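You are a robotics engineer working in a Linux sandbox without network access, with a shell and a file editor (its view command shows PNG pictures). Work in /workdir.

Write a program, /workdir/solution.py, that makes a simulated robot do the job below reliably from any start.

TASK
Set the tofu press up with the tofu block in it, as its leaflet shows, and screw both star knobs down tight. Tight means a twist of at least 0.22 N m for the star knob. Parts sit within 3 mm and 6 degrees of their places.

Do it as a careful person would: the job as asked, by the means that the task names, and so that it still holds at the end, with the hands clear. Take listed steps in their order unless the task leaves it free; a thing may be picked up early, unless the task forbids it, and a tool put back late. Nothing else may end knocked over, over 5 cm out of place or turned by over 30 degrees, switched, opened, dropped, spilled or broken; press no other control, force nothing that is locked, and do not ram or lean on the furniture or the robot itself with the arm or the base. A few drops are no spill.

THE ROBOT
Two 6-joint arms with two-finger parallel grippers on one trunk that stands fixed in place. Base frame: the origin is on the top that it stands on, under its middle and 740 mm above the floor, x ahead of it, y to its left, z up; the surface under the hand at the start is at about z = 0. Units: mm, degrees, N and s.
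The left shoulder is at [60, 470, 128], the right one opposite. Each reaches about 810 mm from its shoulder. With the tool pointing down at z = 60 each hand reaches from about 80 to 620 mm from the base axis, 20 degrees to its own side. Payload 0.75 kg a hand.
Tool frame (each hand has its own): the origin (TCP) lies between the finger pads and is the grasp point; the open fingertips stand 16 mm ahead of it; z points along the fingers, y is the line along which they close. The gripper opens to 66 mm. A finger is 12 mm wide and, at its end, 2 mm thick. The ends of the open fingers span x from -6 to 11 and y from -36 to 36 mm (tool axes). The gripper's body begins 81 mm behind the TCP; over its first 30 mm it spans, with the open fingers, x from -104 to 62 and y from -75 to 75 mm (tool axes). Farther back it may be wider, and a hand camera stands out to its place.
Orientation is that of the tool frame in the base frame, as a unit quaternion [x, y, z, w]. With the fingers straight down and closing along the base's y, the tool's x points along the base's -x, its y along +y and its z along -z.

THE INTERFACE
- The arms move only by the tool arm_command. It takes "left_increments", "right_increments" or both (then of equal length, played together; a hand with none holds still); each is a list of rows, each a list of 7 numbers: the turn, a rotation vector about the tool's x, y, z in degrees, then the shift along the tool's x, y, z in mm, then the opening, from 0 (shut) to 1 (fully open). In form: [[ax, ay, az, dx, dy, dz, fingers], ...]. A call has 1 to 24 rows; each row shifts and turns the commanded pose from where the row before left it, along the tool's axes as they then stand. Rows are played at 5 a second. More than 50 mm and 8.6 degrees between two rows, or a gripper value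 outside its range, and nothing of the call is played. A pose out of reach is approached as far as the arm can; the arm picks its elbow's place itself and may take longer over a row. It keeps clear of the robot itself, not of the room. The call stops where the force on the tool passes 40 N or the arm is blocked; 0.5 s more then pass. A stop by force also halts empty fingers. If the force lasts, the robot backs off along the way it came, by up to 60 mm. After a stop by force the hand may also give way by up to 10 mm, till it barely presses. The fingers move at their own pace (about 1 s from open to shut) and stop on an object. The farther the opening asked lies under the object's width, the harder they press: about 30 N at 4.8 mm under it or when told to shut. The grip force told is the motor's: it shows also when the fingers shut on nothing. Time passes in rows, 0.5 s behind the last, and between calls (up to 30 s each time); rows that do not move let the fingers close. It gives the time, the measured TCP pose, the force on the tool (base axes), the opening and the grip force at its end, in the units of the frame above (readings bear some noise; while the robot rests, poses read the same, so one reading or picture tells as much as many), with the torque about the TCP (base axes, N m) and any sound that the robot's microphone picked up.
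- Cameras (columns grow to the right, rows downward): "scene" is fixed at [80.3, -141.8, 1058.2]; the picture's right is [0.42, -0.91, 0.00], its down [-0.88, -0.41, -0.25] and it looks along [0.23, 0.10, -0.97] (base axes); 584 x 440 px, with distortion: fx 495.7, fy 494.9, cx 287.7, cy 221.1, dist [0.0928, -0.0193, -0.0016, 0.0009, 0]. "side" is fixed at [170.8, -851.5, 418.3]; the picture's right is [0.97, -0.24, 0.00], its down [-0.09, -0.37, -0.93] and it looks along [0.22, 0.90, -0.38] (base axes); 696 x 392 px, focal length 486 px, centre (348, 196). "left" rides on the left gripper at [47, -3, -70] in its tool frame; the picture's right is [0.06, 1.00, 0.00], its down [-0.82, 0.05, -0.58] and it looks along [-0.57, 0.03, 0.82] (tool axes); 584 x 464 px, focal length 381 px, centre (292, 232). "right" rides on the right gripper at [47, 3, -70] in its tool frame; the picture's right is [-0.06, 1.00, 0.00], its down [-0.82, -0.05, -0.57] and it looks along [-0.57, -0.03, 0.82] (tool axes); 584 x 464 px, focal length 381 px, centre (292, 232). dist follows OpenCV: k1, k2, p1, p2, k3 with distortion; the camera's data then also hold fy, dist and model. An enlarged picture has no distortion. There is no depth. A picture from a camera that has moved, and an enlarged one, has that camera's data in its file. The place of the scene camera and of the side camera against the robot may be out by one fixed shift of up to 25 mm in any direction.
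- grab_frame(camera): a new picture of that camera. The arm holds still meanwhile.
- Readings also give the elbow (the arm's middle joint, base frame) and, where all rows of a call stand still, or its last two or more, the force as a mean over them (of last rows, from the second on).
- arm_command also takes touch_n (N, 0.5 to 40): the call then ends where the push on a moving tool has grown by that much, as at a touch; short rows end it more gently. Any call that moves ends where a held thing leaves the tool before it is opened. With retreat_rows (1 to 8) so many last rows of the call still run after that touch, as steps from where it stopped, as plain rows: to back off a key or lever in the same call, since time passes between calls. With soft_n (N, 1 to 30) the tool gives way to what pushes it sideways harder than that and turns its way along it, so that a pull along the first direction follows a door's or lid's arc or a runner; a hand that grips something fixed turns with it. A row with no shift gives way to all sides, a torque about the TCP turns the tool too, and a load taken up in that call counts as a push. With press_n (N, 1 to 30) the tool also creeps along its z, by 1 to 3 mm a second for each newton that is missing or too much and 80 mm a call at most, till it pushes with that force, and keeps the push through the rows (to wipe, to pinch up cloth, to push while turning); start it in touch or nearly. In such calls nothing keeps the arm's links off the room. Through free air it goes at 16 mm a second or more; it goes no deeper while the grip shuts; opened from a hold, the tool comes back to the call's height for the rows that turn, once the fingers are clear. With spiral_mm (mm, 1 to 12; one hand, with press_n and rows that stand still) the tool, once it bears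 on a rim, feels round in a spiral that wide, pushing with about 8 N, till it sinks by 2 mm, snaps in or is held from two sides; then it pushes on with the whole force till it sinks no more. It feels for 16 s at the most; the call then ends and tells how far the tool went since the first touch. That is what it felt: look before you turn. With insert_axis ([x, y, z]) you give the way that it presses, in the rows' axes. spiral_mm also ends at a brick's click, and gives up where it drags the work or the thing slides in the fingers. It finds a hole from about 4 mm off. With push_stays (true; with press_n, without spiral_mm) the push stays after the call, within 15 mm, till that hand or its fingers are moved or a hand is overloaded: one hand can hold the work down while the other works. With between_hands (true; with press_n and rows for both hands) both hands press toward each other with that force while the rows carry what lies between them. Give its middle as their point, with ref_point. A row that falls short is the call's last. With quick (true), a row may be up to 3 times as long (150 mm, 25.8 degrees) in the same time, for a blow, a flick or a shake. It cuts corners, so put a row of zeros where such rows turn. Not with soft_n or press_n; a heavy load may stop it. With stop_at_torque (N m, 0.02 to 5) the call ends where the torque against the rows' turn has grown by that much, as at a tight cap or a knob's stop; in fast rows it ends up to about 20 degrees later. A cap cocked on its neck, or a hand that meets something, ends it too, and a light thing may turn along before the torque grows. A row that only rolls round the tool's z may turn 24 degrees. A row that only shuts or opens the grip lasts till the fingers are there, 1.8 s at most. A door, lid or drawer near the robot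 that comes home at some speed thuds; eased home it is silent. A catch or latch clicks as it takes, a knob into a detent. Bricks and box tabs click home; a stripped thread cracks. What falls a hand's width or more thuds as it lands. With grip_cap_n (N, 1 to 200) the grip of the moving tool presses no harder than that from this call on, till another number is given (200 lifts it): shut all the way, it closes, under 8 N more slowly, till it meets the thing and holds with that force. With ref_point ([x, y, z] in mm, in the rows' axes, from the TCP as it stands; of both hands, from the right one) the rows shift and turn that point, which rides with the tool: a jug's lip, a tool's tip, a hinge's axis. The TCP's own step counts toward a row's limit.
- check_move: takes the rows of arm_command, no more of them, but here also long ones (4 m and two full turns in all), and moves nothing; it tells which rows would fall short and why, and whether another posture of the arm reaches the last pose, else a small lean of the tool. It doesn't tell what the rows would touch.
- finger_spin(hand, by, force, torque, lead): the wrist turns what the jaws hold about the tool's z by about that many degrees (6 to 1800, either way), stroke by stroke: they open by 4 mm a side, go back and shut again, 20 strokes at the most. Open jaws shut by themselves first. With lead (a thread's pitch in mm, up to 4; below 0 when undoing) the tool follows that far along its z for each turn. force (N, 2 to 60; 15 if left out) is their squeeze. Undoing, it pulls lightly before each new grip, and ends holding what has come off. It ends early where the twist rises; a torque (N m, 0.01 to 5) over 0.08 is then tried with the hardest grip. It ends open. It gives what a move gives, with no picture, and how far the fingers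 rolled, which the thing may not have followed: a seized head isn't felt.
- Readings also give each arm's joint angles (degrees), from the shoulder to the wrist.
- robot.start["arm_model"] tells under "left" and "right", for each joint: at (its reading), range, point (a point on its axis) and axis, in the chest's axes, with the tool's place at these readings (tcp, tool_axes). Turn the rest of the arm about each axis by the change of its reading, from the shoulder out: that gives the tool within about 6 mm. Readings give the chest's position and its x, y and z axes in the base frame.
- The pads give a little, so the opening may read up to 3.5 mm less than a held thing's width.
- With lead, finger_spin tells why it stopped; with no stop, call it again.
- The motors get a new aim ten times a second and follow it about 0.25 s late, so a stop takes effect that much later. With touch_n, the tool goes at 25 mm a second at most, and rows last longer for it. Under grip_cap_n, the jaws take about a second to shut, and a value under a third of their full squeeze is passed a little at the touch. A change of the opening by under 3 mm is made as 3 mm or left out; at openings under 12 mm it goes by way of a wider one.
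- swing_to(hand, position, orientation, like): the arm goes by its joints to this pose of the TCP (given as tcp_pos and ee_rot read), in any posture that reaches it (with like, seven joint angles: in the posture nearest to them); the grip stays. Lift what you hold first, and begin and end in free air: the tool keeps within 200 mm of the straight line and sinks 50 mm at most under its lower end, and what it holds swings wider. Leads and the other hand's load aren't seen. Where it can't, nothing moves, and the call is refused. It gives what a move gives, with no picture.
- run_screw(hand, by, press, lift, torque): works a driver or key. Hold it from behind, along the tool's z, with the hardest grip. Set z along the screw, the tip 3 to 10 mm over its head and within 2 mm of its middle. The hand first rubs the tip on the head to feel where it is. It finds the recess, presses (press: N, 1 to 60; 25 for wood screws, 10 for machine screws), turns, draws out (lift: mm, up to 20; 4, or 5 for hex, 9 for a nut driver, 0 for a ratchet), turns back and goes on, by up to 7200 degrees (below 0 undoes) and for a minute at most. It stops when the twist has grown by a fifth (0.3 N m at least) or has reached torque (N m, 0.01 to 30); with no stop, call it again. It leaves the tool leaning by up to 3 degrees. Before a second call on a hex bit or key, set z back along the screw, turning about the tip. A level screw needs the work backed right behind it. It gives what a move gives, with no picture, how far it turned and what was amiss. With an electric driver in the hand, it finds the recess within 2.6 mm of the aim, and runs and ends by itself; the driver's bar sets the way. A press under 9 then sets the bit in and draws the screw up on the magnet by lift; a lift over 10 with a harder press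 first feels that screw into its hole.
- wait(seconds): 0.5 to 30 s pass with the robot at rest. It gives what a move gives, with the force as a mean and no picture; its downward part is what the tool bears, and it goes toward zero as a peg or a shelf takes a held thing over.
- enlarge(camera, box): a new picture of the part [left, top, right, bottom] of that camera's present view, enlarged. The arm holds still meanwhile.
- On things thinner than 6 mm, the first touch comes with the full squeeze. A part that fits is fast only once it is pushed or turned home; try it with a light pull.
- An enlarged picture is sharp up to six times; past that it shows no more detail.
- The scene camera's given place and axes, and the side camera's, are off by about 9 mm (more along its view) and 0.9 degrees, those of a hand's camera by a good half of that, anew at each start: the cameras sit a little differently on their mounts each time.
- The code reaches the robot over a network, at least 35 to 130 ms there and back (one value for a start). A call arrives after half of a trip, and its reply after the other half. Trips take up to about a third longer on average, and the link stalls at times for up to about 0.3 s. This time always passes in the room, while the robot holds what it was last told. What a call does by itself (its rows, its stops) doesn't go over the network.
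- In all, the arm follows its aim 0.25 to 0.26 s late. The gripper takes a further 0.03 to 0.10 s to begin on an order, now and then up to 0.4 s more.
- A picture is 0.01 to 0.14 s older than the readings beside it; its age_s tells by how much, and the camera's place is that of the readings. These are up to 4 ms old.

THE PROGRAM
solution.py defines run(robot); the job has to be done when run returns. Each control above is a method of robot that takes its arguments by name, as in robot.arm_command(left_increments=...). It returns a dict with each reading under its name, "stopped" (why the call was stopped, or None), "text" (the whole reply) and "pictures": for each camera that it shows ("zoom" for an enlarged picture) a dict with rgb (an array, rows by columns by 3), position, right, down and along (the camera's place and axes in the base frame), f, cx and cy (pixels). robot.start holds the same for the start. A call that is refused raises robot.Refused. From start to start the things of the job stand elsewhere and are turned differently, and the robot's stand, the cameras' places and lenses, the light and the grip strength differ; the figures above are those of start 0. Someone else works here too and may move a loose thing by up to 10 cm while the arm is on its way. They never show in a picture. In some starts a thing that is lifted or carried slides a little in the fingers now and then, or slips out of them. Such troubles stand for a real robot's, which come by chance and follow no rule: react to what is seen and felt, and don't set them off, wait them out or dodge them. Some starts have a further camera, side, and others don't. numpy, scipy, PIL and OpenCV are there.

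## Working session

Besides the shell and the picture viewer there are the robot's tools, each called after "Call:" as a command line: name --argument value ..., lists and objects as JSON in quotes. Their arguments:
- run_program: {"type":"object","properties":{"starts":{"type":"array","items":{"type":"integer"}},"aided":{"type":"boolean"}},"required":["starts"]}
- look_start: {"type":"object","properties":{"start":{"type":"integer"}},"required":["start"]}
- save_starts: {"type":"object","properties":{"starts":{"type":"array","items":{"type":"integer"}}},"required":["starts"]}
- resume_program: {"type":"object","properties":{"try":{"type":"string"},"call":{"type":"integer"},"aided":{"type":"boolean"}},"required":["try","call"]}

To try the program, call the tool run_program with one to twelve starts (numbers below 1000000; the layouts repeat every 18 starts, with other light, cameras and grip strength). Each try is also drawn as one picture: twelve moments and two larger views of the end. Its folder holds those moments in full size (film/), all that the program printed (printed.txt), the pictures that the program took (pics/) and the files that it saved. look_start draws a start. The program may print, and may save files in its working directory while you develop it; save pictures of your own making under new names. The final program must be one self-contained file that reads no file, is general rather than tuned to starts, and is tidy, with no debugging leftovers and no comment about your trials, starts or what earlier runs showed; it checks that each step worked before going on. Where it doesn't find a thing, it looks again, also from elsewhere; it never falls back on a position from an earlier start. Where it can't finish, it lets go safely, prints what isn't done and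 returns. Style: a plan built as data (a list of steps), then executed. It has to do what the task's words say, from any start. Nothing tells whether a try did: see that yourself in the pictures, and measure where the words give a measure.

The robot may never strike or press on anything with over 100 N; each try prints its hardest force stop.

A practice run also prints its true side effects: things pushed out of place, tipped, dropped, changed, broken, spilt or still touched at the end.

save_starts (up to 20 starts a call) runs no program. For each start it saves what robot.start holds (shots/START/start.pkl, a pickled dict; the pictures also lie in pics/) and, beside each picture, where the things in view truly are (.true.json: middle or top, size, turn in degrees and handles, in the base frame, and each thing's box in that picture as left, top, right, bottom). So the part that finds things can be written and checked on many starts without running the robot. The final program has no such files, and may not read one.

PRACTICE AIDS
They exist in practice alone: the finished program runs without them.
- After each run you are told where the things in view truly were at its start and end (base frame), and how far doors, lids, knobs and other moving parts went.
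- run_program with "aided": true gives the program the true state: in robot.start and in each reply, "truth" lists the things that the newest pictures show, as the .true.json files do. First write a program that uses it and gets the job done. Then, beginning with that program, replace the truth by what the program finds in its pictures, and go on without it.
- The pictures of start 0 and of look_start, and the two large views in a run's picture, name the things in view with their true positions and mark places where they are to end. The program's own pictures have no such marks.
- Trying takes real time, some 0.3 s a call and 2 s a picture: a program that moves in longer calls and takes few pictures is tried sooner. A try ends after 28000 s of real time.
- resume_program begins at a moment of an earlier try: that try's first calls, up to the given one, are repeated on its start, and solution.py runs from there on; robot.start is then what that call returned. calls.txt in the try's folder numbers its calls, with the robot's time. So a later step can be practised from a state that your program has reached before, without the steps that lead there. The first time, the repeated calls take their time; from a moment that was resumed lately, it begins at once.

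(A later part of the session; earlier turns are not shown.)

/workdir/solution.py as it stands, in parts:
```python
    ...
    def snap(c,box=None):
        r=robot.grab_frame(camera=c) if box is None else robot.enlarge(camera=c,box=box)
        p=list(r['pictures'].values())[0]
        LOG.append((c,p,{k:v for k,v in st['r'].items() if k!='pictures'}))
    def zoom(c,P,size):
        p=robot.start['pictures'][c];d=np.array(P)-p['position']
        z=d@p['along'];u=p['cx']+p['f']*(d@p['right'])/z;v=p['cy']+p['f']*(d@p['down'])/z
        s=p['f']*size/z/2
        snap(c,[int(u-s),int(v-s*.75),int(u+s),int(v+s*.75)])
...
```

Call:
run_program --starts '[0]'

```text
start 0: the program crashed; ended at 5 s after 4 calls; force stops 0; side effects: none; picture: runs/003_start0/film.png
truly, at the start (base frame, mm): press base middle [406.0, 10.0, 66.0], turned -83.0 degrees; drip pan middle [366.0, 241.0, 11.0], turned -105.0 degrees; draining grid middle [153.0, 69.0, 19.0], turned -53.0 degrees; tofu block middle [410.0, 428.0, 25.0], turned -78.0 degrees; pressing board middle [441.0, -236.0, 17.0], turned -85.0 degrees; steel collar middle [252.0, -123.0, 4.0], turned 68.0 degrees; spacer sleeve middle [647.0, -235.0, 12.0], turned -127.0 degrees; steel collar middle [179.0, -302.0, 4.0], turned -48.0 degrees; spacer sleeve middle [275.0, -51.0, 12.0], turned -139.0 degrees; star knob middle [323.0, -210.0, 11.0], turned -86.0 degrees; star knob middle [381.0, -415.0, 11.0], turned -90.0 degrees; tofu press leaflet middle [613.0, 43.0, 133.0], turned -90.0 degrees
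truly, at the end (base frame, mm): press base middle [406.0, 10.0, 66.0], turned -83.0 degrees; drip pan middle [366.0, 241.0, 11.0], turned -105.0 degrees; draining grid middle [153.0, 69.0, 19.0], turned -53.0 degrees; tofu block middle [410.0, 428.0, 25.0], turned -78.0 degrees; pressing board middle [441.0, -236.0, 17.0], turned -85.0 degrees; steel collar middle [252.0, -123.0, 4.0], turned 68.0 degrees; spacer sleeve middle [647.0, -235.0, 12.0], turned -127.0 degrees; steel collar middle [179.0, -302.0, 4.0], turned -48.0 degrees; spacer sleeve middle [275.0, -51.0, 12.0], turned -139.0 degrees; star knob middle [323.0, -210.0, 11.0], turned -86.0 degrees; star knob middle [381.0, -415.0, 11.0], turned -90.0 degrees; tofu dish middle [410.0, 428.0, 5.0], turned -78.0 degrees
go left [ 1.   0.1 -1.8] [-0.8  0.  -0.2] None [2.7, -1.9, 2.3]
go right [ 1.8 -0.2  0.4] [ 0.6 -0.5  0. ] None [1.0, 0.8, 2.4]
Traceback (most recent call last):
  File "solution.py", line 32, in run
    zoom('side',[290,330,380],400)
    ~~~~^^^^^^^^^^^^^^^^^^^^^^^^^^
  File "solution.py", line 29, in zoom
    snap(c,[int(u-s),int(v-s*.75),int(u+s),int(v+s*.75)])
    ~~~~^^^^^^^^^^^^^^^^^^^^^^^^^^^^^^^^^^^^^^^^^^^^^^^^^
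  File "solution.py", line 22, in snap
    r=robot.grab_frame(camera=c) if box is None else robot.enlarge(camera=c,box=box)
                                                     ~~~~~~~~~~~~~^^^^^^^^^^^^^^^^^^
Refused: -49 is not a number from 0 to 392
```

```bash
cd /workdir; D=$(ls -d runs/*|tail -1); ls $D; cat $D/printed.txt; cat > mont.py <<'E'
import cv2,sys,numpy as np
# usage: mont.py out cols width files...
out,cols,w=sys.argv[1],int(sys.argv[2]),int(sys.argv[3]);fs=sys.argv[4:]
ims=[]
for f in fs:
    im=cv2.imread(f);h=int(w*464/584)
    s=min(w/im.shape[1],h/im.shape[0]);im=cv2.resize(im,None,fx=s,fy=s,interpolation=cv2.INTER_AREA)
    c=np.zeros((h,w,3),np.uint8);c[:im.shape[0],:im.shape[1]]=im[:h,:w]
    cv2.putText(c,f.split('/')[-1][:-4],(3,14),0,.5,(0,255,255),1);ims.append(c)
while len(ims)%cols: ims.append(ims[0]*0)
cv2.imwrite(out,np.vstack([np.hstack(ims[i:i+cols]) for i in range(0,len(ims),cols)]))
E
python3 mont.py tmp/a.png 3 584 $(ls $D/pics/*zoom.png | head -9); python3 mont.py tmp/b.png 3 584 $(ls $D/pics/*zoom.png | tail -9)
```

```text
calls.txt
film
film.png
pics
printed.txt
solution.py
go left [ 1.   0.1 -1.8] [-0.8  0.  -0.2] None [2.7, -1.9, 2.3]
go right [ 1.8 -0.2  0.4] [ 0.6 -0.5  0. ] None [1.0, 0.8, 2.4]
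Traceback (most recent call last):
  File "solution.py", line 32, in run
    zoom('side',[290,330,380],400)
    ~~~~^^^^^^^^^^^^^^^^^^^^^^^^^^
  File "solution.py", line 29, in zoom
    snap(c,[int(u-s),int(v-s*.75),int(u+s),int(v+s*.75)])
    ~~~~^^^^^^^^^^^^^^^^^^^^^^^^^^^^^^^^^^^^^^^^^^^^^^^^^
  File "solution.py", line 22, in snap
    r=robot.grab_frame(camera=c) if box is None else robot.enlarge(camera=c,box=box)
                                                     ~~~~~~~~~~~~~^^^^^^^^^^^^^^^^^^
Refused: -49 is not a number from 0 to 392
```

View /workdir/tmp/a.png

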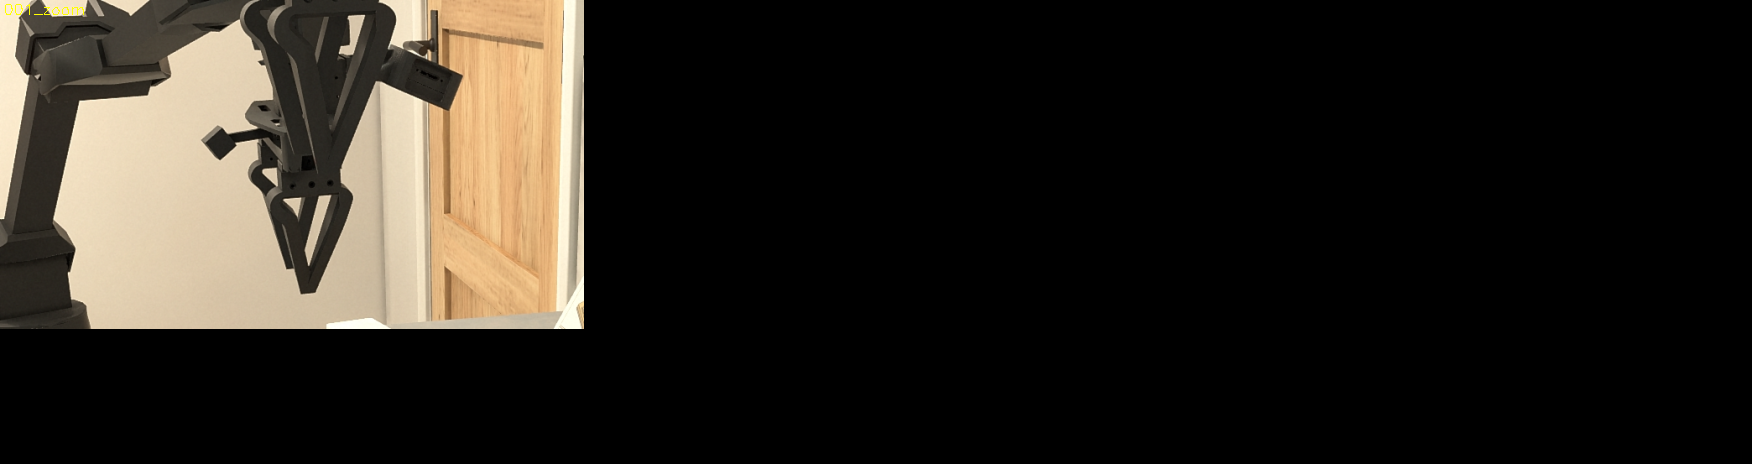

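View /workdir/tmp/b.png

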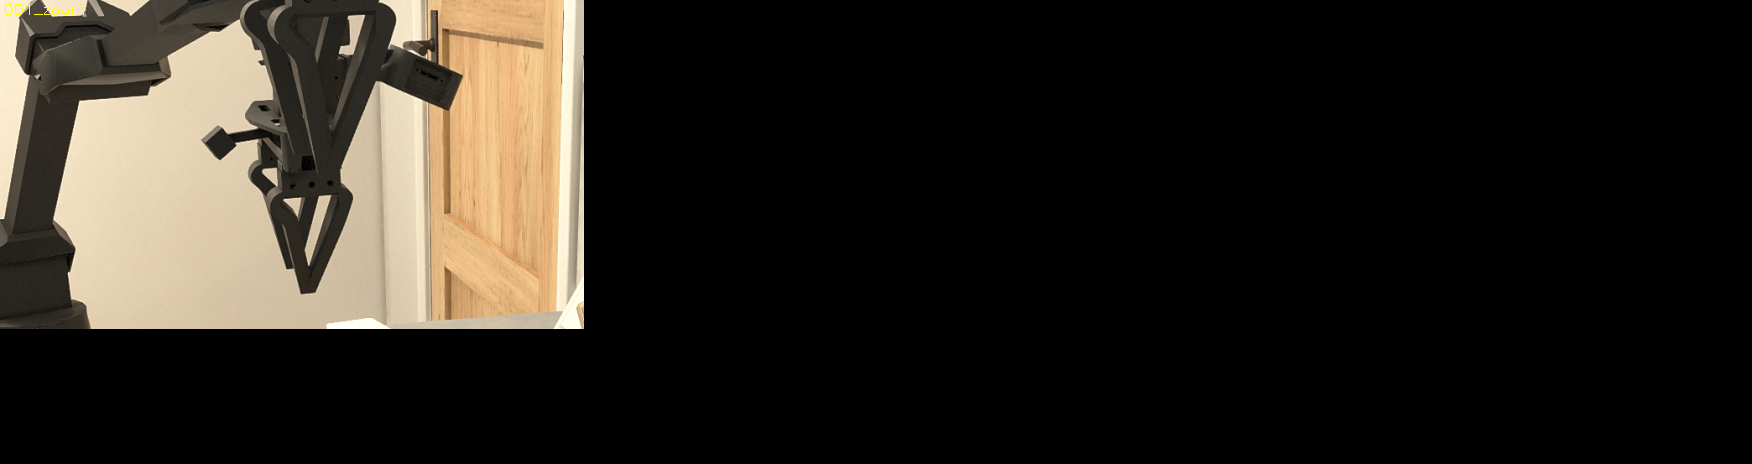

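```bash
cd /workdir; python3 - <<'E'
s=open('solution.py').read()
s=s.replace("snap(c,[int(u-s),int(v-s*.75),int(u+s),int(v+s*.75)])","H,W=p['rgb'].shape[:2];t=s*H/W;snap(c,[int(max(0,u-s)),int(max(0,v-t)),int(min(W,u+s)),int(min(H,v+t))])")
s=s.replace("zoom('side',[290,330,380],400)","zoom('side',[290,330,330],400)")
open('solution.py','w').write(s)
E
```

```text
(no output)
```

Call:
run_program --starts '[0]' --aided true

```text
start 0: the program ran to its end; ended at 47 s after 71 calls; force stops 0; side effects: none; picture: runs/004_start0/film.png
truly, at the start (base frame, mm): press base middle [406.0, 10.0, 66.0], turned -83.0 degrees; drip pan middle [366.0, 241.0, 11.0], turned -105.0 degrees; draining grid middle [153.0, 69.0, 19.0], turned -53.0 degrees; tofu block middle [410.0, 428.0, 25.0], turned -78.0 degrees; pressing board middle [441.0, -236.0, 17.0], turned -85.0 degrees; steel collar middle [252.0, -123.0, 4.0], turned 68.0 degrees; spacer sleeve middle [647.0, -235.0, 12.0], turned -127.0 degrees; steel collar middle [179.0, -302.0, 4.0], turned -48.0 degrees; spacer sleeve middle [275.0, -51.0, 12.0], turned -139.0 degrees; star knob middle [323.0, -210.0, 11.0], turned -86.0 degrees; star knob middle [381.0, -415.0, 11.0], turned -90.0 degrees; tofu press leaflet middle [613.0, 43.0, 133.0], turned -90.0 degrees
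truly, at the end (base frame, mm): press base middle [406.0, 10.0, 66.0], turned -83.0 degrees; drip pan middle [366.0, 241.0, 11.0], turned -105.0 degrees; draining grid middle [153.0, 69.0, 19.0], turned -53.0 degrees; tofu block middle [410.0, 428.0, 25.0], turned -78.0 degrees; pressing board middle [441.0, -236.0, 17.0], turned -85.0 degrees; steel collar middle [252.0, -123.0, 4.0], turned 68.0 degrees; spacer sleeve middle [647.0, -235.0, 12.0], turned -127.0 degrees; steel collar middle [179.0, -302.0, 4.0], turned -48.0 degrees; spacer sleeve middle [275.0, -51.0, 12.0], turned -139.0 degrees; star knob middle [323.0, -210.0, 11.0], turned -86.0 degrees; star knob middle [381.0, -415.0, 11.0], turned -90.0 degrees; tofu dish middle [410.0, 428.0, 5.0], turned -78.0 degrees
7]
1 1 [288.1 330.8 299.3] [30.9, -16.1, 0.0, 93.3, 0.7, 102.6, 120.9] [3.1, -1.0, 1.6]
1 1 [286.7 331.5 298.8] [30.9, -16.4, 0.0, 93.7, 0.7, 102.6, 120.9] [2.2, 0.0, 2.2]
1 1 [285.7 331.3 299.5] [31.1, -16.5, 0.0, 93.7, 0.7, 102.6, 121.1] [2.4, -1.2, 1.5]
1 1 [284.4 331.2 300. ] [31.2, -16.8, 0.0, 93.8, 0.7, 102.7, 121.2] [3.1, -1.8, 1.2]
1 1 [282.9 332.2 299.7] [31.3, -17.0, 0.0, 94.1, 0.7, 102.7, 121.3] [2.7, -2.1, 2.2]
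1 -1 [282.7 332.3 299.7] [31.3, -17.1, 0.0, 94.1, 0.7, 102.7, 121.2] [1.2, -0.4, -0.2]
1 -1 [282.7 332.3 299.7] [31.3, -17.1, 0.0, 94.1, 0.7, 102.7, 121.2] [1.0, 0.3, 1.7]
1 -1 [282.7 332.3 299.7] [31.3, -17.1, 0.0, 94.1, 0.7, 102.7, 121.2] [-0.7, -1.0, -0.1]
1 -1 [282.7 332.3 299.7] [31.3, -17.1, 0.0, 94.1, 0.7, 102.7, 121.2] [-1.5, 1.1, -1.4]
1 -1 [282.9 332.3 299.7] [31.3, -17.0, 0.0, 94.1, 0.7, 102.7, 121.1] [-2.2, 0.7, -2.3]
1 -1 [283.7 332.7 299.3] [31.0, -16.9, 0.0, 94.1, 0.7, 102.7, 120.9] [-1.5, 1.1, -1.9]
1 -1 [284.7 332.8 298.5] [30.9, -16.7, 0.0, 94.1, 0.7, 102.7, 120.8] [-2.7, -0.2, -2.1]
1 -1 [285.5 332.7 298.3] [30.9, -16.5, 0.0, 93.9, 0.7, 102.7, 120.8] [-3.0, 1.0, -2.2]
2 1 [285.9 332.3 298.6] [30.9, -16.5, 0.0, 93.9, 0.7, 102.6, 120.8] [-1.4, 0.8, -1.0]
2 1 [287.1 331.7 298.1] [30.9, -16.5, 0.0, 93.9, 0.7, 102.3, 120.8] [-1.0, 0.1, -0.2]
2 1 [287.9 331.6 298.2] [30.8, -16.5, 0.0, 93.9, 0.7, 102.1, 120.7] [0.0, 0.5, -0.4]
2 1 [288.4 331.4 297.7] [30.8, -16.5, 0.0, 94.0, 0.7, 101.9, 120.7] [1.2, -1.1, 1.2]
2 1 [288.7 331.1 296.4] [30.8, -16.4, 0.0, 94.2, 0.7, 101.6, 120.7] [0.9, -0.3, 0.7]
2 1 [289.  331.6 296. ] [30.7, -16.4, 0.0, 94.3, 0.7, 101.5, 120.6] [0.4, -1.0, 2.3]
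2 1 [288.9 331.3 295.1] [30.7, -16.4, 0.0, 94.5, 0.7, 101.4, 120.6] [0.4, -0.9, 1.9]
2 1 [288.8 331.8 293.8] [30.7, -16.4, 0.0, 94.8, 0.7, 101.3, 120.6] [1.5, -0.9, 2.0]
2 -1 [288.8 331.8 293.7] [30.7, -16.4, 0.0, 94.8, 0.7, 101.3, 120.6] [0.4, 0.0, 0.2]
2 -1 [288.8 331.8 293.7] [30.7, -16.4, 0.0, 94.8, 0.7, 101.3, 120.6] [-1.4, -0.5, -1.5]
2 -1 [288.4 332.  293.8] [30.7, -16.4, 0.0, 94.8, 0.7, 101.4, 120.6] [-1.0, 1.8, -2.0]
2 -1 [288.  331.8 294.4] [30.7, -16.4, 0.0, 94.6, 0.7, 101.6, 120.6] [-1.2, 1.1, -2.3]
2 -1 [287.9 332.  295.1] [30.7, -16.4, 0.0, 94.5, 0.7, 101.7, 120.6] [-1.5, 0.5, -2.8]
2 -1 [287.7 332.3 296.4] [30.7, -16.4, 0.0, 94.2, 0.7, 102.0, 120.6] [-2.2, 1.2, -2.7]
2 -1 [287.5 332.4 296.9] [30.7, -16.4, 0.0, 94.1, 0.7, 102.1, 120.6] [-2.2, 1.0, -2.9]
2 -1 [287.6 332.3 298.1] [30.7, -16.4, 0.0, 93.9, 0.7, 102.3, 120.6] [-1.5, 1.1, -2.8]
```

```bash
cd /workdir; D=$(ls -d runs/*|tail -1); ls $D; cat $D/printed.txt | awk 'NR<6 || NR%2==0'; python3 mont.py tmp/a.png 3 584 $(ls $D/pics/*zoom.png | tail -17| head -9); python3 mont.py tmp/b.png 3 584 $(ls $D/pics/*zoom.png | tail -8)
```

```text
calls.txt
film
film.png
log.pkl
pics
printed.txt
solution.py
go left [ 1.1 -1.3 -1.2] [-0.8  0.  -0.3] None [2.8, -2.0, 2.2]
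go right [ 1.5 -0.3  0.2] [ 0.6 -0.3  0. ] None [1.3, 1.4, 2.6]
[290.  329.4 298. ]
[290.  329.5 297.9]
[289.9 329.5 297.9]
0 1 [289.8 329.6 297.8] [30.9, -15.8, 0.0, 93.3, 0.7, 102.3, 120.8] [2.7, -0.3, 2.6]
0 1 [289.7 329.3 297.9] [31.0, -15.8, 0.0, 93.3, 0.7, 102.3, 121.0] [-0.3, 0.3, -1.4]
0 1 [288.4 327.3 298.2] [31.5, -15.8, 0.0, 93.3, 0.7, 102.3, 121.4] [-1.2, -0.3, -0.9]
0 1 [287.5 326.4 298.9] [31.8, -15.8, 0.0, 93.2, 0.7, 102.4, 121.8] [-1.7, 1.2, -1.8]
0 -1 [287.6 325.5 299.2] [32.0, -15.8, 0.0, 93.1, 0.7, 102.4, 121.9] [-2.7, 1.1, -2.7]
0 -1 [287.8 326.5 299.6] [31.7, -15.8, 0.0, 93.0, 0.7, 102.5, 121.6] [-1.7, 1.2, -1.7]
0 -1 [288.9 328.2 299.3] [31.3, -15.8, 0.0, 93.0, 0.7, 102.5, 121.2] [1.1, 0.3, -0.3]
0 -1 [289.3 329.2 299.6] [31.1, -15.8, 0.0, 93.0, 0.7, 102.6, 121.0] [1.2, -0.6, 0.8]
1 1 [290.  330.5 299.4] [30.8, -15.8, 0.0, 93.0, 0.7, 102.6, 120.7] [2.5, -1.8, 1.1]
1 1 [288.9 330.9 299.8] [30.8, -16.0, 0.0, 93.1, 0.7, 102.6, 120.7] [3.5, -1.6, 1.7]
1 1 [286.7 331.5 298.8] [30.9, -16.4, 0.0, 93.7, 0.7, 102.6, 120.9] [2.2, 0.0, 2.2]
1 1 [284.4 331.2 300. ] [31.2, -16.8, 0.0, 93.8, 0.7, 102.7, 121.2] [3.1, -1.8, 1.2]
1 -1 [282.7 332.3 299.7] [31.3, -17.1, 0.0, 94.1, 0.7, 102.7, 121.2] [1.2, -0.4, -0.2]
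1 -1 [282.7 332.3 299.7] [31.3, -17.1, 0.0, 94.1, 0.7, 102.7, 121.2] [-0.7, -1.0, -0.1]
1 -1 [282.9 332.3 299.7] [31.3, -17.0, 0.0, 94.1, 0.7, 102.7, 121.1] [-2.2, 0.7, -2.3]
1 -1 [284.7 332.8 298.5] [30.9, -16.7, 0.0, 94.1, 0.7, 102.7, 120.8] [-2.7, -0.2, -2.1]
2 1 [285.9 332.3 298.6] [30.9, -16.5, 0.0, 93.9, 0.7, 102.6, 120.8] [-1.4, 0.8, -1.0]
2 1 [287.9 331.6 298.2] [30.8, -16.5, 0.0, 93.9, 0.7, 102.1, 120.7] [0.0, 0.5, -0.4]
2 1 [288.7 331.1 296.4] [30.8, -16.4, 0.0, 94.2, 0.7, 101.6, 120.7] [0.9, -0.3, 0.7]
2 1 [288.9 331.3 295.1] [30.7, -16.4, 0.0, 94.5, 0.7, 101.4, 120.6] [0.4, -0.9, 1.9]
2 -1 [288.8 331.8 293.7] [30.7, -16.4, 0.0, 94.8, 0.7, 101.3, 120.6] [0.4, 0.0, 0.2]
2 -1 [288.4 332.  293.8] [30.7, -16.4, 0.0, 94.8, 0.7, 101.4, 120.6] [-1.0, 1.8, -2.0]
2 -1 [287.9 332.  295.1] [30.7, -16.4, 0.0, 94.5, 0.7, 101.7, 120.6] [-1.5, 0.5, -2.8]
2 -1 [287.5 332.4 296.9] [30.7, -16.4, 0.0, 94.1, 0.7, 102.1, 120.6] [-2.2, 1.0, -2.9]
```

View /workdir/tmp/a.png

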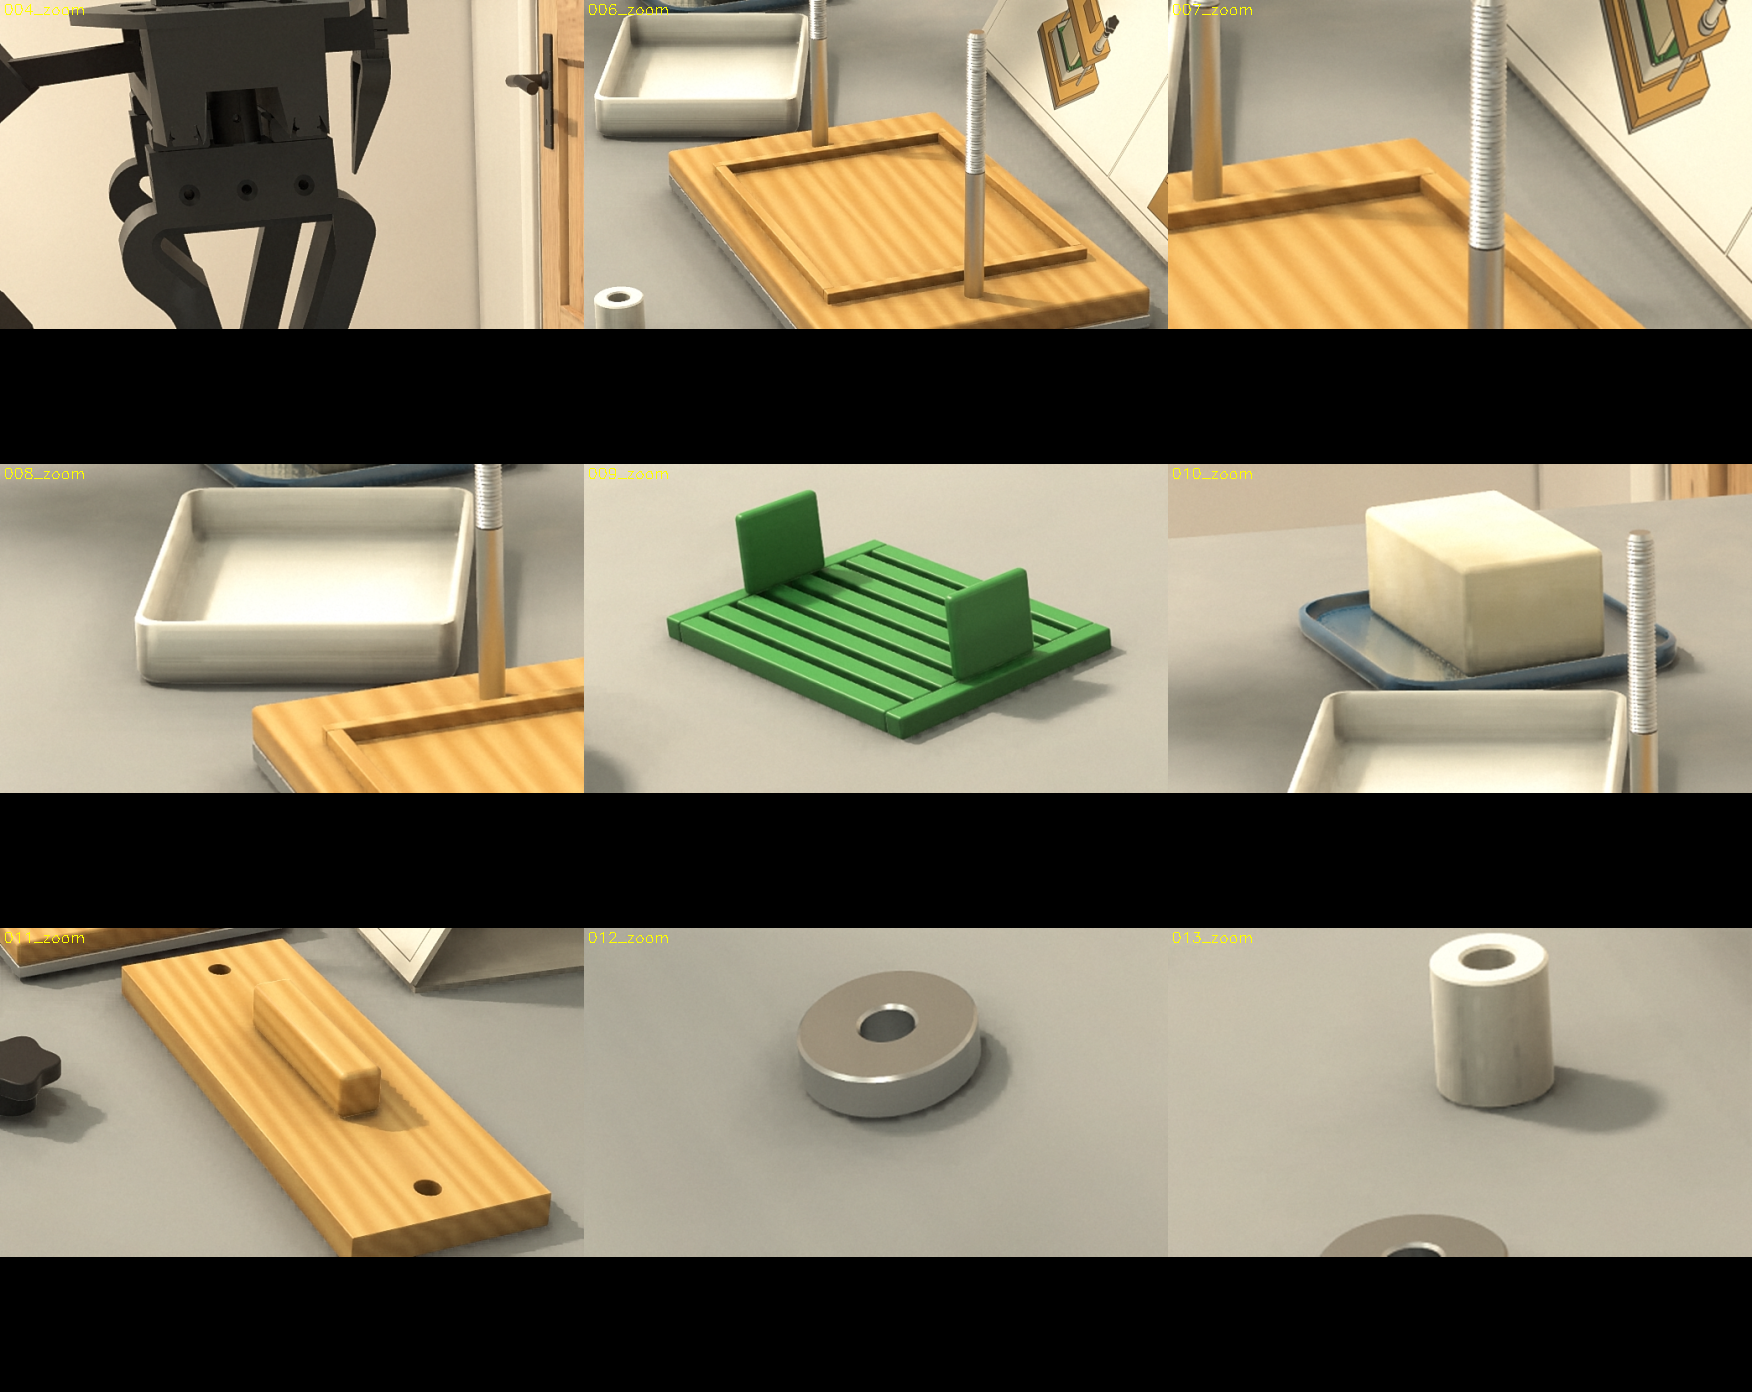

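View /workdir/tmp/b.png

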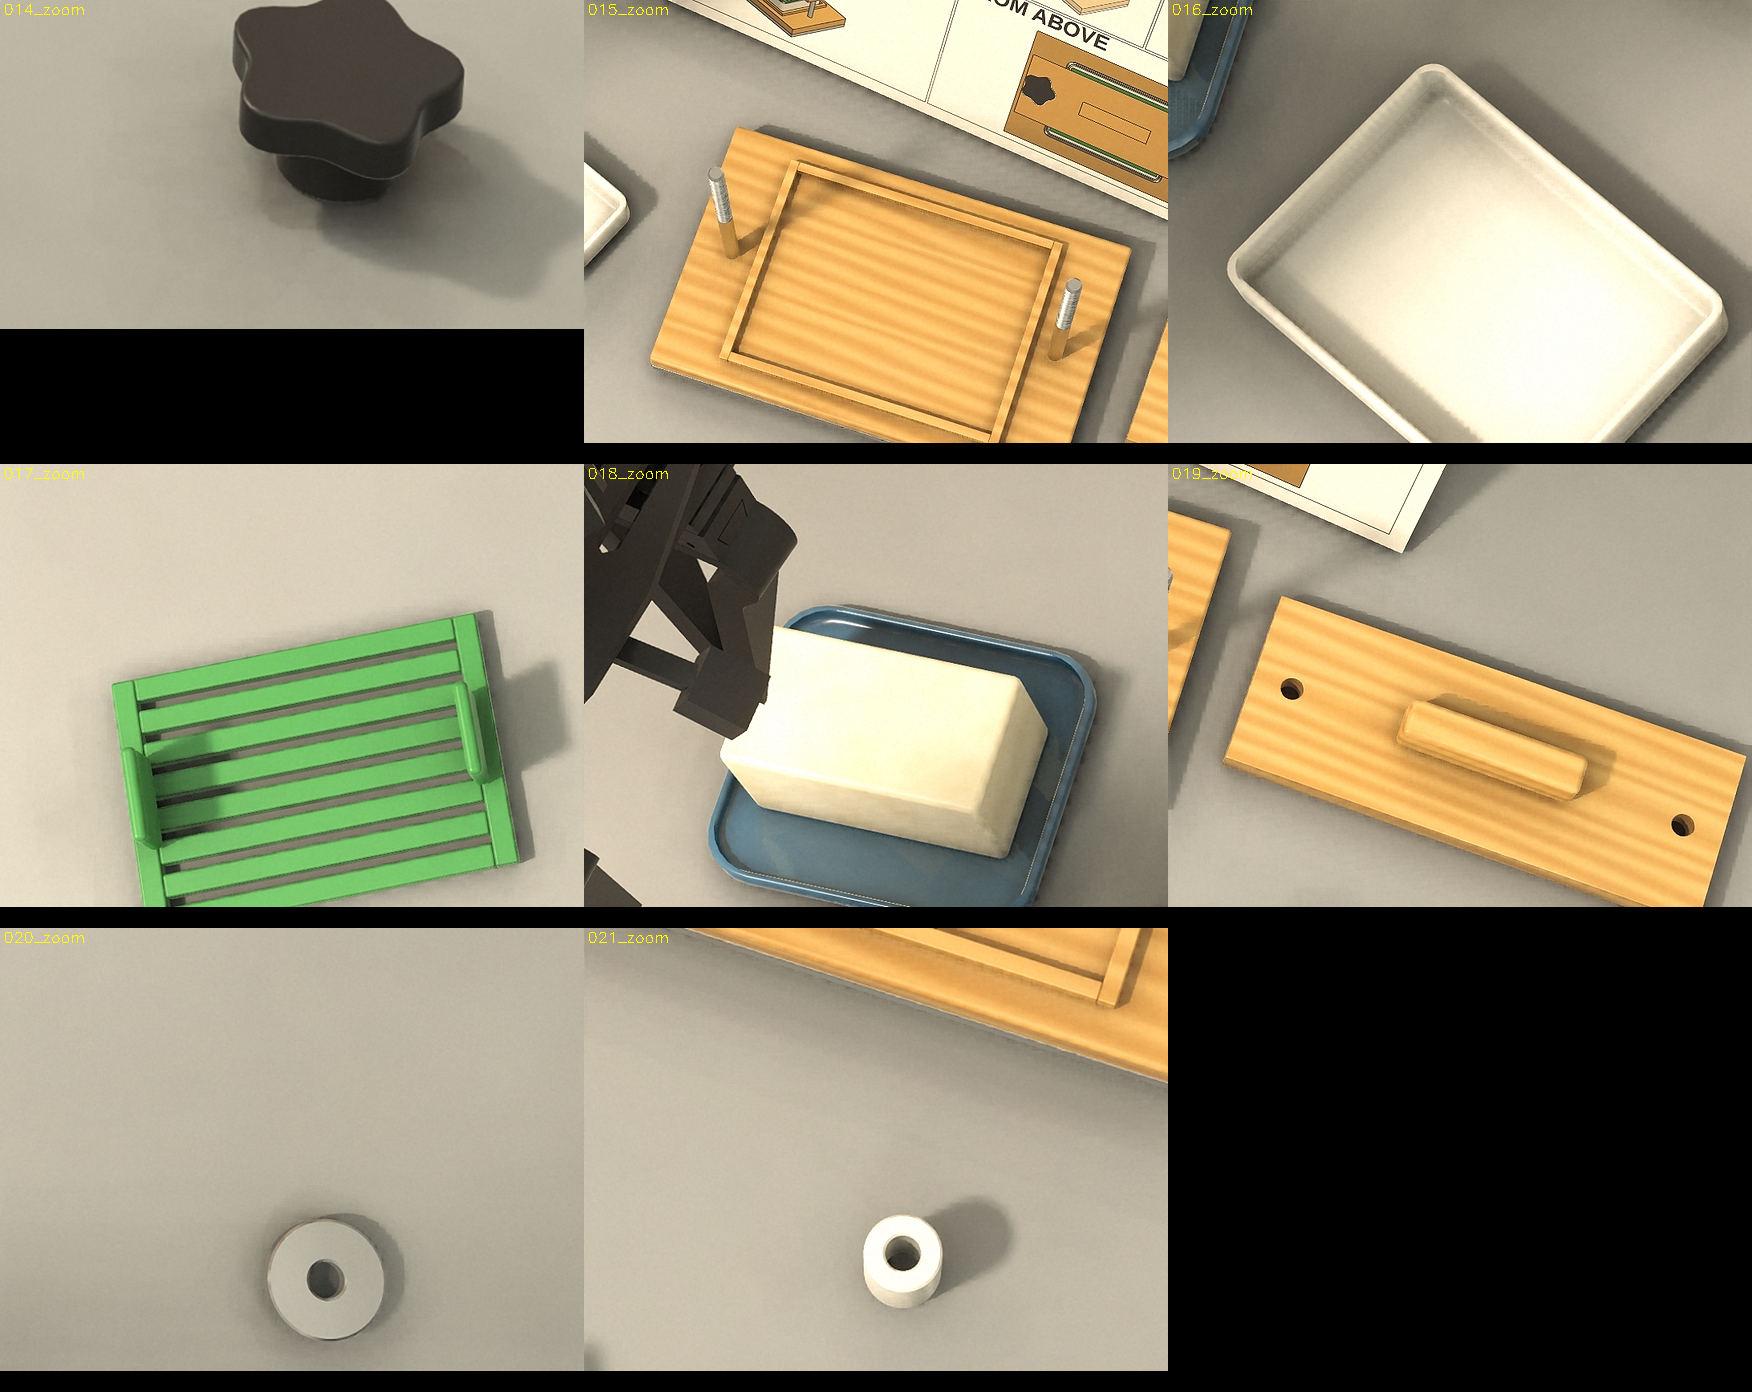

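```bash
cd /workdir; mkdir -p exp; cat > exp/base0.py <<'E'
import numpy as np, pickle, time
from scipy.spatial.transform import Rotation as Rot
LOG=[]
def rz(a): return Rot.from_euler('z',a,degrees=True).as_matrix()
def down(yaw,lean=0,side=0):
    return rz(yaw)@np.diag([-1.,1,-1])@Rot.from_euler('YX',[lean,side],degrees=True).as_matrix()
class Dev:
    def __init__(s,robot):
        s.robot=robot;s.r=robot.start;s.truth={}
        s.note(robot.start)
    def note(s,r):
        t=r.get('truth')
        if t:
            t=t['things'] if isinstance(t,dict) else t
            for n in set(x['name'] for x in t): s.truth[n]=[x for x in t if x['name']==n]
    def pose(s,h):
        return np.array(s.r[h+'_tcp_pos']),Rot.from_quat(s.r[h+'_ee_rot']).as_matrix()
    def go(s,h,p,R,g=1,step=40,**kw):
        p=np.array(p,float);p0,R0=s.pose(h)
        rv=Rot.from_matrix(R0.T@R).as_rotvec()
        n=int(max(1,np.ceil(np.linalg.norm(p-p0)/step),np.ceil(np.degrees(np.linalg.norm(rv))/8)))
        rows=[];Rc=R0
        for i in range(n):
            rows.append(list(np.degrees(rv/n))+list(Rc.T@(p-p0)/n)+[g]);Rc=Rc@Rot.from_rotvec(rv/n).as_matrix()
        for k in range(0,n,24):
            s.r=s.robot.arm_command(**{h+'_increments':rows[k:k+24]},**kw)
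        p1,R1=s.pose(h)
        e=np.linalg.norm(p1-p)
        if e>8 or s.r['stopped']: print('go',h,np.round(p1-p,1),np.round(np.degrees(Rot.from_matrix(R1@R.T).as_rotvec()),1),s.r['stopped'])
    def snap(s,c,box=None,tag=''):
        r=s.robot.grab_frame(camera=c) if box is None else s.robot.enlarge(camera=c,box=box)
        p=list(r['pictures'].values())[0];s.note(r)
        LOG.append(dict(cam=c,pic=p,tag=tag,r={k:v for k,v in s.r.items() if k!='pictures'},truth=r.get('truth')))
        return p
    def save(s): pickle.dump(dict(log=LOG,start=s.robot.start,truth=s.truth),open('log.pkl','wb'))
E
cat exp/base0.py > solution.py; cat >> solution.py <<'E'
def run(robot):
    d=Dev(robot)
    SH={'left':np.array([60,470.]),'right':np.array([60,-470.])}
    park={'left':[230,520,300],'right':[230,-520,300]}
    for h in SH: d.go(h,d.pose(h)[0]*[.8,1,1]+[0,0,30],down(0)); d.go(h,park[h],down(0))
    p=d.snap('scene',tag='over');H,W=p['rgb'].shape[:2]
    for i in range(3):
        for j in range(3): d.snap('scene',[int(W*(.05+.26*i)),int(H*(.05+.26*j)),int(W*(.43+.26*i)),int(H*(.43+.26*j))],tag='tile')
    B=np.array(d.truth['press base'][0]['centre'],float);B[2]=20
    rng=np.random.default_rng(0)
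    for h in SH:
        v=B[:2]-SH[h];az0=np.degrees(np.arctan2(v[1],v[0]));n=0
        while n<16:
            az=az0+rng.uniform(-70,70);el=rng.uniform(30,85);dist=rng.uniform(250,400)
            C=B+dist*np.array([-np.cos(np.radians(el))*np.cos(np.radians(az)),-np.cos(np.radians(el))*np.sin(np.radians(az)),np.sin(np.radians(el))])
            R=down(az,-(55-el)*-1-rng.uniform(0,14),rng.uniform(-8,8))
            p=C-R@[47,0,-70];w=p-200*R[:,2]
            rr=np.linalg.norm(w-[*SH[h],128])
            if p[2]<165 or rr>570 or rr<300 or p[0]<120 or R[:2,2]@(p[:2]-SH[h])/np.linalg.norm(p[:2]-SH[h])<-.15: continue
            d.go(h,p,R);d.snap(h,tag='base');n+=1
        d.go(h,park[h],down(0))
    d.save()
E
python3 -c "
exec(open('exp/base0.py').read())
print(down(0,20)[:,2])"
```

```text
[-0.34202014  0.         -0.93969262]
```

```bash
cd /workdir; sed -i 's/-(55-el)\*-1-rng/el-55-rng/' solution.py; cp solution.py exp/e1.py
```

```text
(no output)
```

Call:
run_program --starts '[0,7,14,22]' --aided true

```text
start 0: the program ran to its end; ended at 74 s after 80 calls; force stops 0; side effects: none; picture: runs/005_start0/film.png
truly, at the start (base frame, mm): press base middle [406.0, 10.0, 66.0], turned -83.0 degrees; drip pan middle [366.0, 241.0, 11.0], turned -105.0 degrees; draining grid middle [153.0, 69.0, 19.0], turned -53.0 degrees; tofu block middle [410.0, 428.0, 25.0], turned -78.0 degrees; pressing board middle [441.0, -236.0, 17.0], turned -85.0 degrees; steel collar middle [252.0, -123.0, 4.0], turned 68.0 degrees; spacer sleeve middle [647.0, -235.0, 12.0], turned -127.0 degrees; steel collar middle [179.0, -302.0, 4.0], turned -48.0 degrees; spacer sleeve middle [275.0, -51.0, 12.0], turned -139.0 degrees; star knob middle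 [323.0, -210.0, 11.0], turned -86.0 degrees; star knob middle [381.0, -415.0, 11.0], turned -90.0 degrees; tofu press leaflet middle [613.0, 43.0, 133.0], turned -90.0 degrees
truly, at the end (base frame, mm): press base middle [406.0, 10.0, 66.0], turned -83.0 degrees; drip pan middle [366.0, 241.0, 11.0], turned -105.0 degrees; draining grid middle [153.0, 69.0, 19.0], turned -53.0 degrees; tofu block middle [410.0, 428.0, 25.0], turned -78.0 degrees; pressing board middle [441.0, -236.0, 17.0], turned -85.0 degrees; steel collar middle [252.0, -123.0, 4.0], turned 68.0 degrees; spacer sleeve middle [647.0, -235.0, 12.0], turned -127.0 degrees; steel collar middle [179.0, -302.0, 4.0], turned -48.0 degrees; spacer sleeve middle [275.0, -51.0, 12.0], turned -139.0 degrees; star knob middle [323.0, -210.0, 11.0], turned -86.0 degrees; star knob middle [381.0, -415.0, 11.0], turned -90.0 degrees; tofu dish middle [410.0, 428.0, 5.0], turned -78.0 degrees; salt pot middle [307.0, -790.0, 21.0], turned -90.0 degrees; juice glass middle [397.0, -790.0, 43.0], turned -90.0 degrees
go left [ 3.3  5.1 -5.6] [ 1.5 -0.1  0.3] None
go left [ 2.8 -5.  -5.8] [ 0.  -0.   0.6] None
go right [  1.8   0.7 -12.1] [-1.2  0.9 -0.3] None
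go right [-0.  -1.5  8.1] [ 1.2 -0.2  0.5] None
go right [ 2.3  0.5 -7.9] [-0.2  0.2 -0.7] None
go right [-5.5 -1.5 -5.8] [ 1.6 -0.7 -0.2] None

start 7: the program ran to its end; ended at 70 s after 80 calls; force stops 0; side effects: none; picture: runs/005_start7/film.png
truly, at the start (base frame, mm): press base middle [174.0, 41.0, 66.0], turned -94.0 degrees; drip pan middle [273.0, 316.0, 11.0], turned -89.0 degrees; draining grid middle [39.0, 274.0, 19.0], turned -88.0 degrees; tofu block middle [296.0, 503.0, 25.0], turned -100.0 degrees; pressing board middle [321.0, -139.0, 17.0], turned -91.0 degrees; steel collar middle [196.0, -221.0, 4.0], turned -57.0 degrees; spacer sleeve middle [301.0, -321.0, 12.0], turned 109.0 degrees; steel collar middle [61.0, -90.0, 4.0], turned 163.0 degrees; spacer sleeve middle [291.0, 143.0, 12.0], turned 121.0 degrees; star knob middle [202.0, -405.0, 11.0], turned -18.0 degrees; star knob middle [421.0, -249.0, 11.0], turned -74.0 degrees; tofu press leaflet middle [527.0, 63.0, 133.0], turned -91.0 degrees; tofu dish middle [296.0, 503.0, 5.0], turned -100.0 degrees
truly, at the end (base frame, mm): press base middle [174.0, 41.0, 66.0], turned -94.0 degrees; drip pan middle [273.0, 316.0, 11.0], turned -89.0 degrees; draining grid middle [39.0, 274.0, 19.0], turned -88.0 degrees; tofu block middle [296.0, 503.0, 25.0], turned -100.0 degrees; pressing board middle [321.0, -139.0, 17.0], turned -91.0 degrees; steel collar middle [196.0, -221.0, 4.0], turned -57.0 degrees; spacer sleeve middle [301.0, -321.0, 12.0], turned 109.0 degrees; steel collar middle [61.0, -90.0, 4.0], turned 163.0 degrees; spacer sleeve middle [291.0, 143.0, 12.0], turned 121.0 degrees; star knob middle [202.0, -405.0, 11.0], turned -18.0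 degrees; star knob middle [421.0, -249.0, 11.0], turned -74.0 degrees; tofu dish middle [296.0, 503.0, 5.0], turned -100.0 degrees; juice glass middle [297.0, -740.0, 43.0], turned -90.0 degrees; salt pot middle [207.0, -740.0, 21.0], turned -90.0 degrees; oil cruet middle [317.0, -840.0, 46.0], turned -90.0 degrees
go left [-7.9  3.4 -4.2] [-1.3  0.1  0.3] None
go left [ 6.2 -1.6 -7.4] [ 0.7 -0.4 -0. ] None
go left [-3.8  0.3  9.6] [-0.7 -0.5 -0.2] None
go right [-2.3 -4.9  6.2] [ 0.4 -0.2  0.7] None
go right [  3.8   2.5 -10.4] [-1.5  0.4  0.3] None
go right [-2.9 -5.5  5.6] [ 0.2  0.1 -0.5] None
go right [ 5.4  0.1 -8.3] [1.1 0.2 1.1] None

start 14: the program ran to its end; ended at 84 s after 80 calls; force stops 0; side effects: none; picture: runs/005_start14/film.png
truly, at the start (base frame, mm): press base middle [331.0, 53.0, 66.0], turned -87.0 degrees; drip pan middle [146.0, 156.0, 11.0], turned -132.0 degrees; draining grid middle [369.0, 273.0, 19.0], turned -29.0 degrees; tofu block middle [416.0, 473.0, 25.0], turned -127.0 degrees; pressing board middle [554.0, -283.0, 17.0], turned 18.0 degrees; steel collar middle [177.0, -8.0, 4.0], turned -172.0 degrees; spacer sleeve middle [96.0, -45.0, 12.0], turned 72.0 degrees; steel collar middle [59.0, -333.0, 4.0], turned 157.0 degrees; spacer sleeve middle [97.0, 10.0, 12.0], turned -100.0 degrees; star knob middle [215.0, -335.0, 11.0], turned -103.0 degrees; star knob middle [286.0, -298.0, 11.0], turned 52.0 degrees; tofu press leaflet middle [576.0, 65.0, 133.0], turned -90.0 degrees; tofu dish middle [416.0, 473.0, 5.0], turned -127.0 degrees
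truly, at the end (base frame, mm): press base middle [331.0, 53.0, 66.0], turned -87.0 degrees; drip pan middle [146.0, 156.0, 11.0], turned -132.0 degrees; draining grid middle [369.0, 273.0, 19.0], turned -29.0 degrees; tofu block middle [416.0, 473.0, 25.0], turned -127.0 degrees; pressing board middle [554.0, -283.0, 17.0], turned 18.0 degrees; steel collar middle [177.0, -8.0, 4.0], turned -172.0 degrees; spacer sleeve middle [96.0, -45.0, 12.0], turned 72.0 degrees; steel collar middle [59.0, -333.0, 4.0], turned 157.0 degrees; spacer sleeve middle [97.0, 10.0, 12.0], turned -100.0 degrees; star knob middle [215.0, -335.0, 11.0], turned -103.0 degrees; star knob middle [286.0, -298.0, 11.0], turned 52.0 degrees; tofu dish middle [416.0, 473.0, 5.0], turned -127.0 degrees; salt pot middle [257.0, -740.0, 21.0], turned -90.0 degrees; juice glass middle [347.0, -740.0, 43.0], turned -90.0 degrees; pepper shaker middle [187.0, -840.0, 31.0], turned -90.0 degrees; oil cruet middle [367.0, -840.0, 46.0], turned -90.0 degrees
go left [-7.   7.1 -2.9] [-1.1 -0.1  0. ] None
go right [-0.   5.5 -5.8] [-0.9 -0.  -0.2] None
go right [  2.7   3.1 -13.3] [-1.3  1.  -0.6] None
go right [ 4.   3.6 -8.3] [-0.4  0.4 -0.9] None
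go right [  2.2   3.8 -10.9] [-1.2  1.  -0.2] None

start 22: the program ran to its end; ended at 71 s after 80 calls; force stops 0; side effects: none; picture: runs/005_start22/film.png
truly, at the start (base frame, mm): press base middle [397.0, -1.0, 66.0], turned 113.0 degrees; drip pan middle [337.0, 217.0, 11.0], turned -7.0 degrees; draining grid middle [153.0, 90.0, 19.0], turned -102.0 degrees; tofu block middle [268.0, 377.0, 25.0], turned -75.0 degrees; pressing board middle [450.0, -273.0, 17.0], turned -87.0 degrees; steel collar middle [300.0, -221.0, 4.0], turned -68.0 degrees; spacer sleeve middle [183.0, -407.0, 12.0], turned 8.0 degrees; steel collar middle [179.0, -39.0, 4.0], turned -53.0 degrees; spacer sleeve middle [156.0, -310.0, 12.0], turned -88.0 degrees; star knob middle [104.0, -117.0, 11.0], turned -85.0 degrees; star knob middle [351.0, -343.0, 11.0], turned 102.0 degrees; tofu dish middle [268.0, 377.0, 5.0], turned -75.0 degrees
truly, at the end (base frame, mm): press base middle [397.0, -1.0, 66.0], turned 113.0 degrees; drip pan middle [337.0, 217.0, 11.0], turned -7.0 degrees; draining grid middle [153.0, 90.0, 19.0], turned -102.0 degrees; tofu block middle [268.0, 377.0, 25.0], turned -75.0 degrees; pressing board middle [450.0, -273.0, 17.0], turned -87.0 degrees; steel collar middle [300.0, -221.0, 4.0], turned -68.0 degrees; spacer sleeve middle [183.0, -407.0, 12.0], turned 8.0 degrees; steel collar middle [179.0, -39.0, 4.0], turned -53.0 degrees; spacer sleeve middle [156.0, -310.0, 12.0], turned -88.0 degrees; star knob middle [104.0, -117.0, 11.0], turned -85.0 degrees; star knob middle [351.0, -343.0, 11.0], turned 102.0 degrees; tofu dish middle [268.0, 377.0, 5.0], turned -75.0 degrees; salt pot middle [307.0, -790.0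, 21.0], turned -90.0 degrees; juice glass middle [397.0, -790.0, 43.0], turned -90.0 degrees
go left [ 3.3  7.  -3.8] [ 1.3 -0.4  0. ] None
go left [ 1.1 -6.5 -5.4] [ 0.4 -0.1  0.7] None
go right [  3.2  -0.2 -12.6] [-0.8  0.9  0.1] None
go right [-0.2  1.9  8. ] [ 1.  -0.7  0.6] None
go right [ 5.5  2.9 -5.6] [-0.3  0.3 -0.7] None
go right [ 0.4  3.3 -8.2] [-0.6  1.1 -0.3] None
```

```bash
cd /workdir; ls runs; D=$(ls -d runs/*start0|tail -1); python3 mont.py tmp/a.png 4 438 $(ls $D/pics/*_right.png | tail -8) $(ls $D/pics/*_left.png | tail -4)
```

```text
002_start0
003_start0
004_start0
005_start0
005_start14
005_start22
005_start7
```

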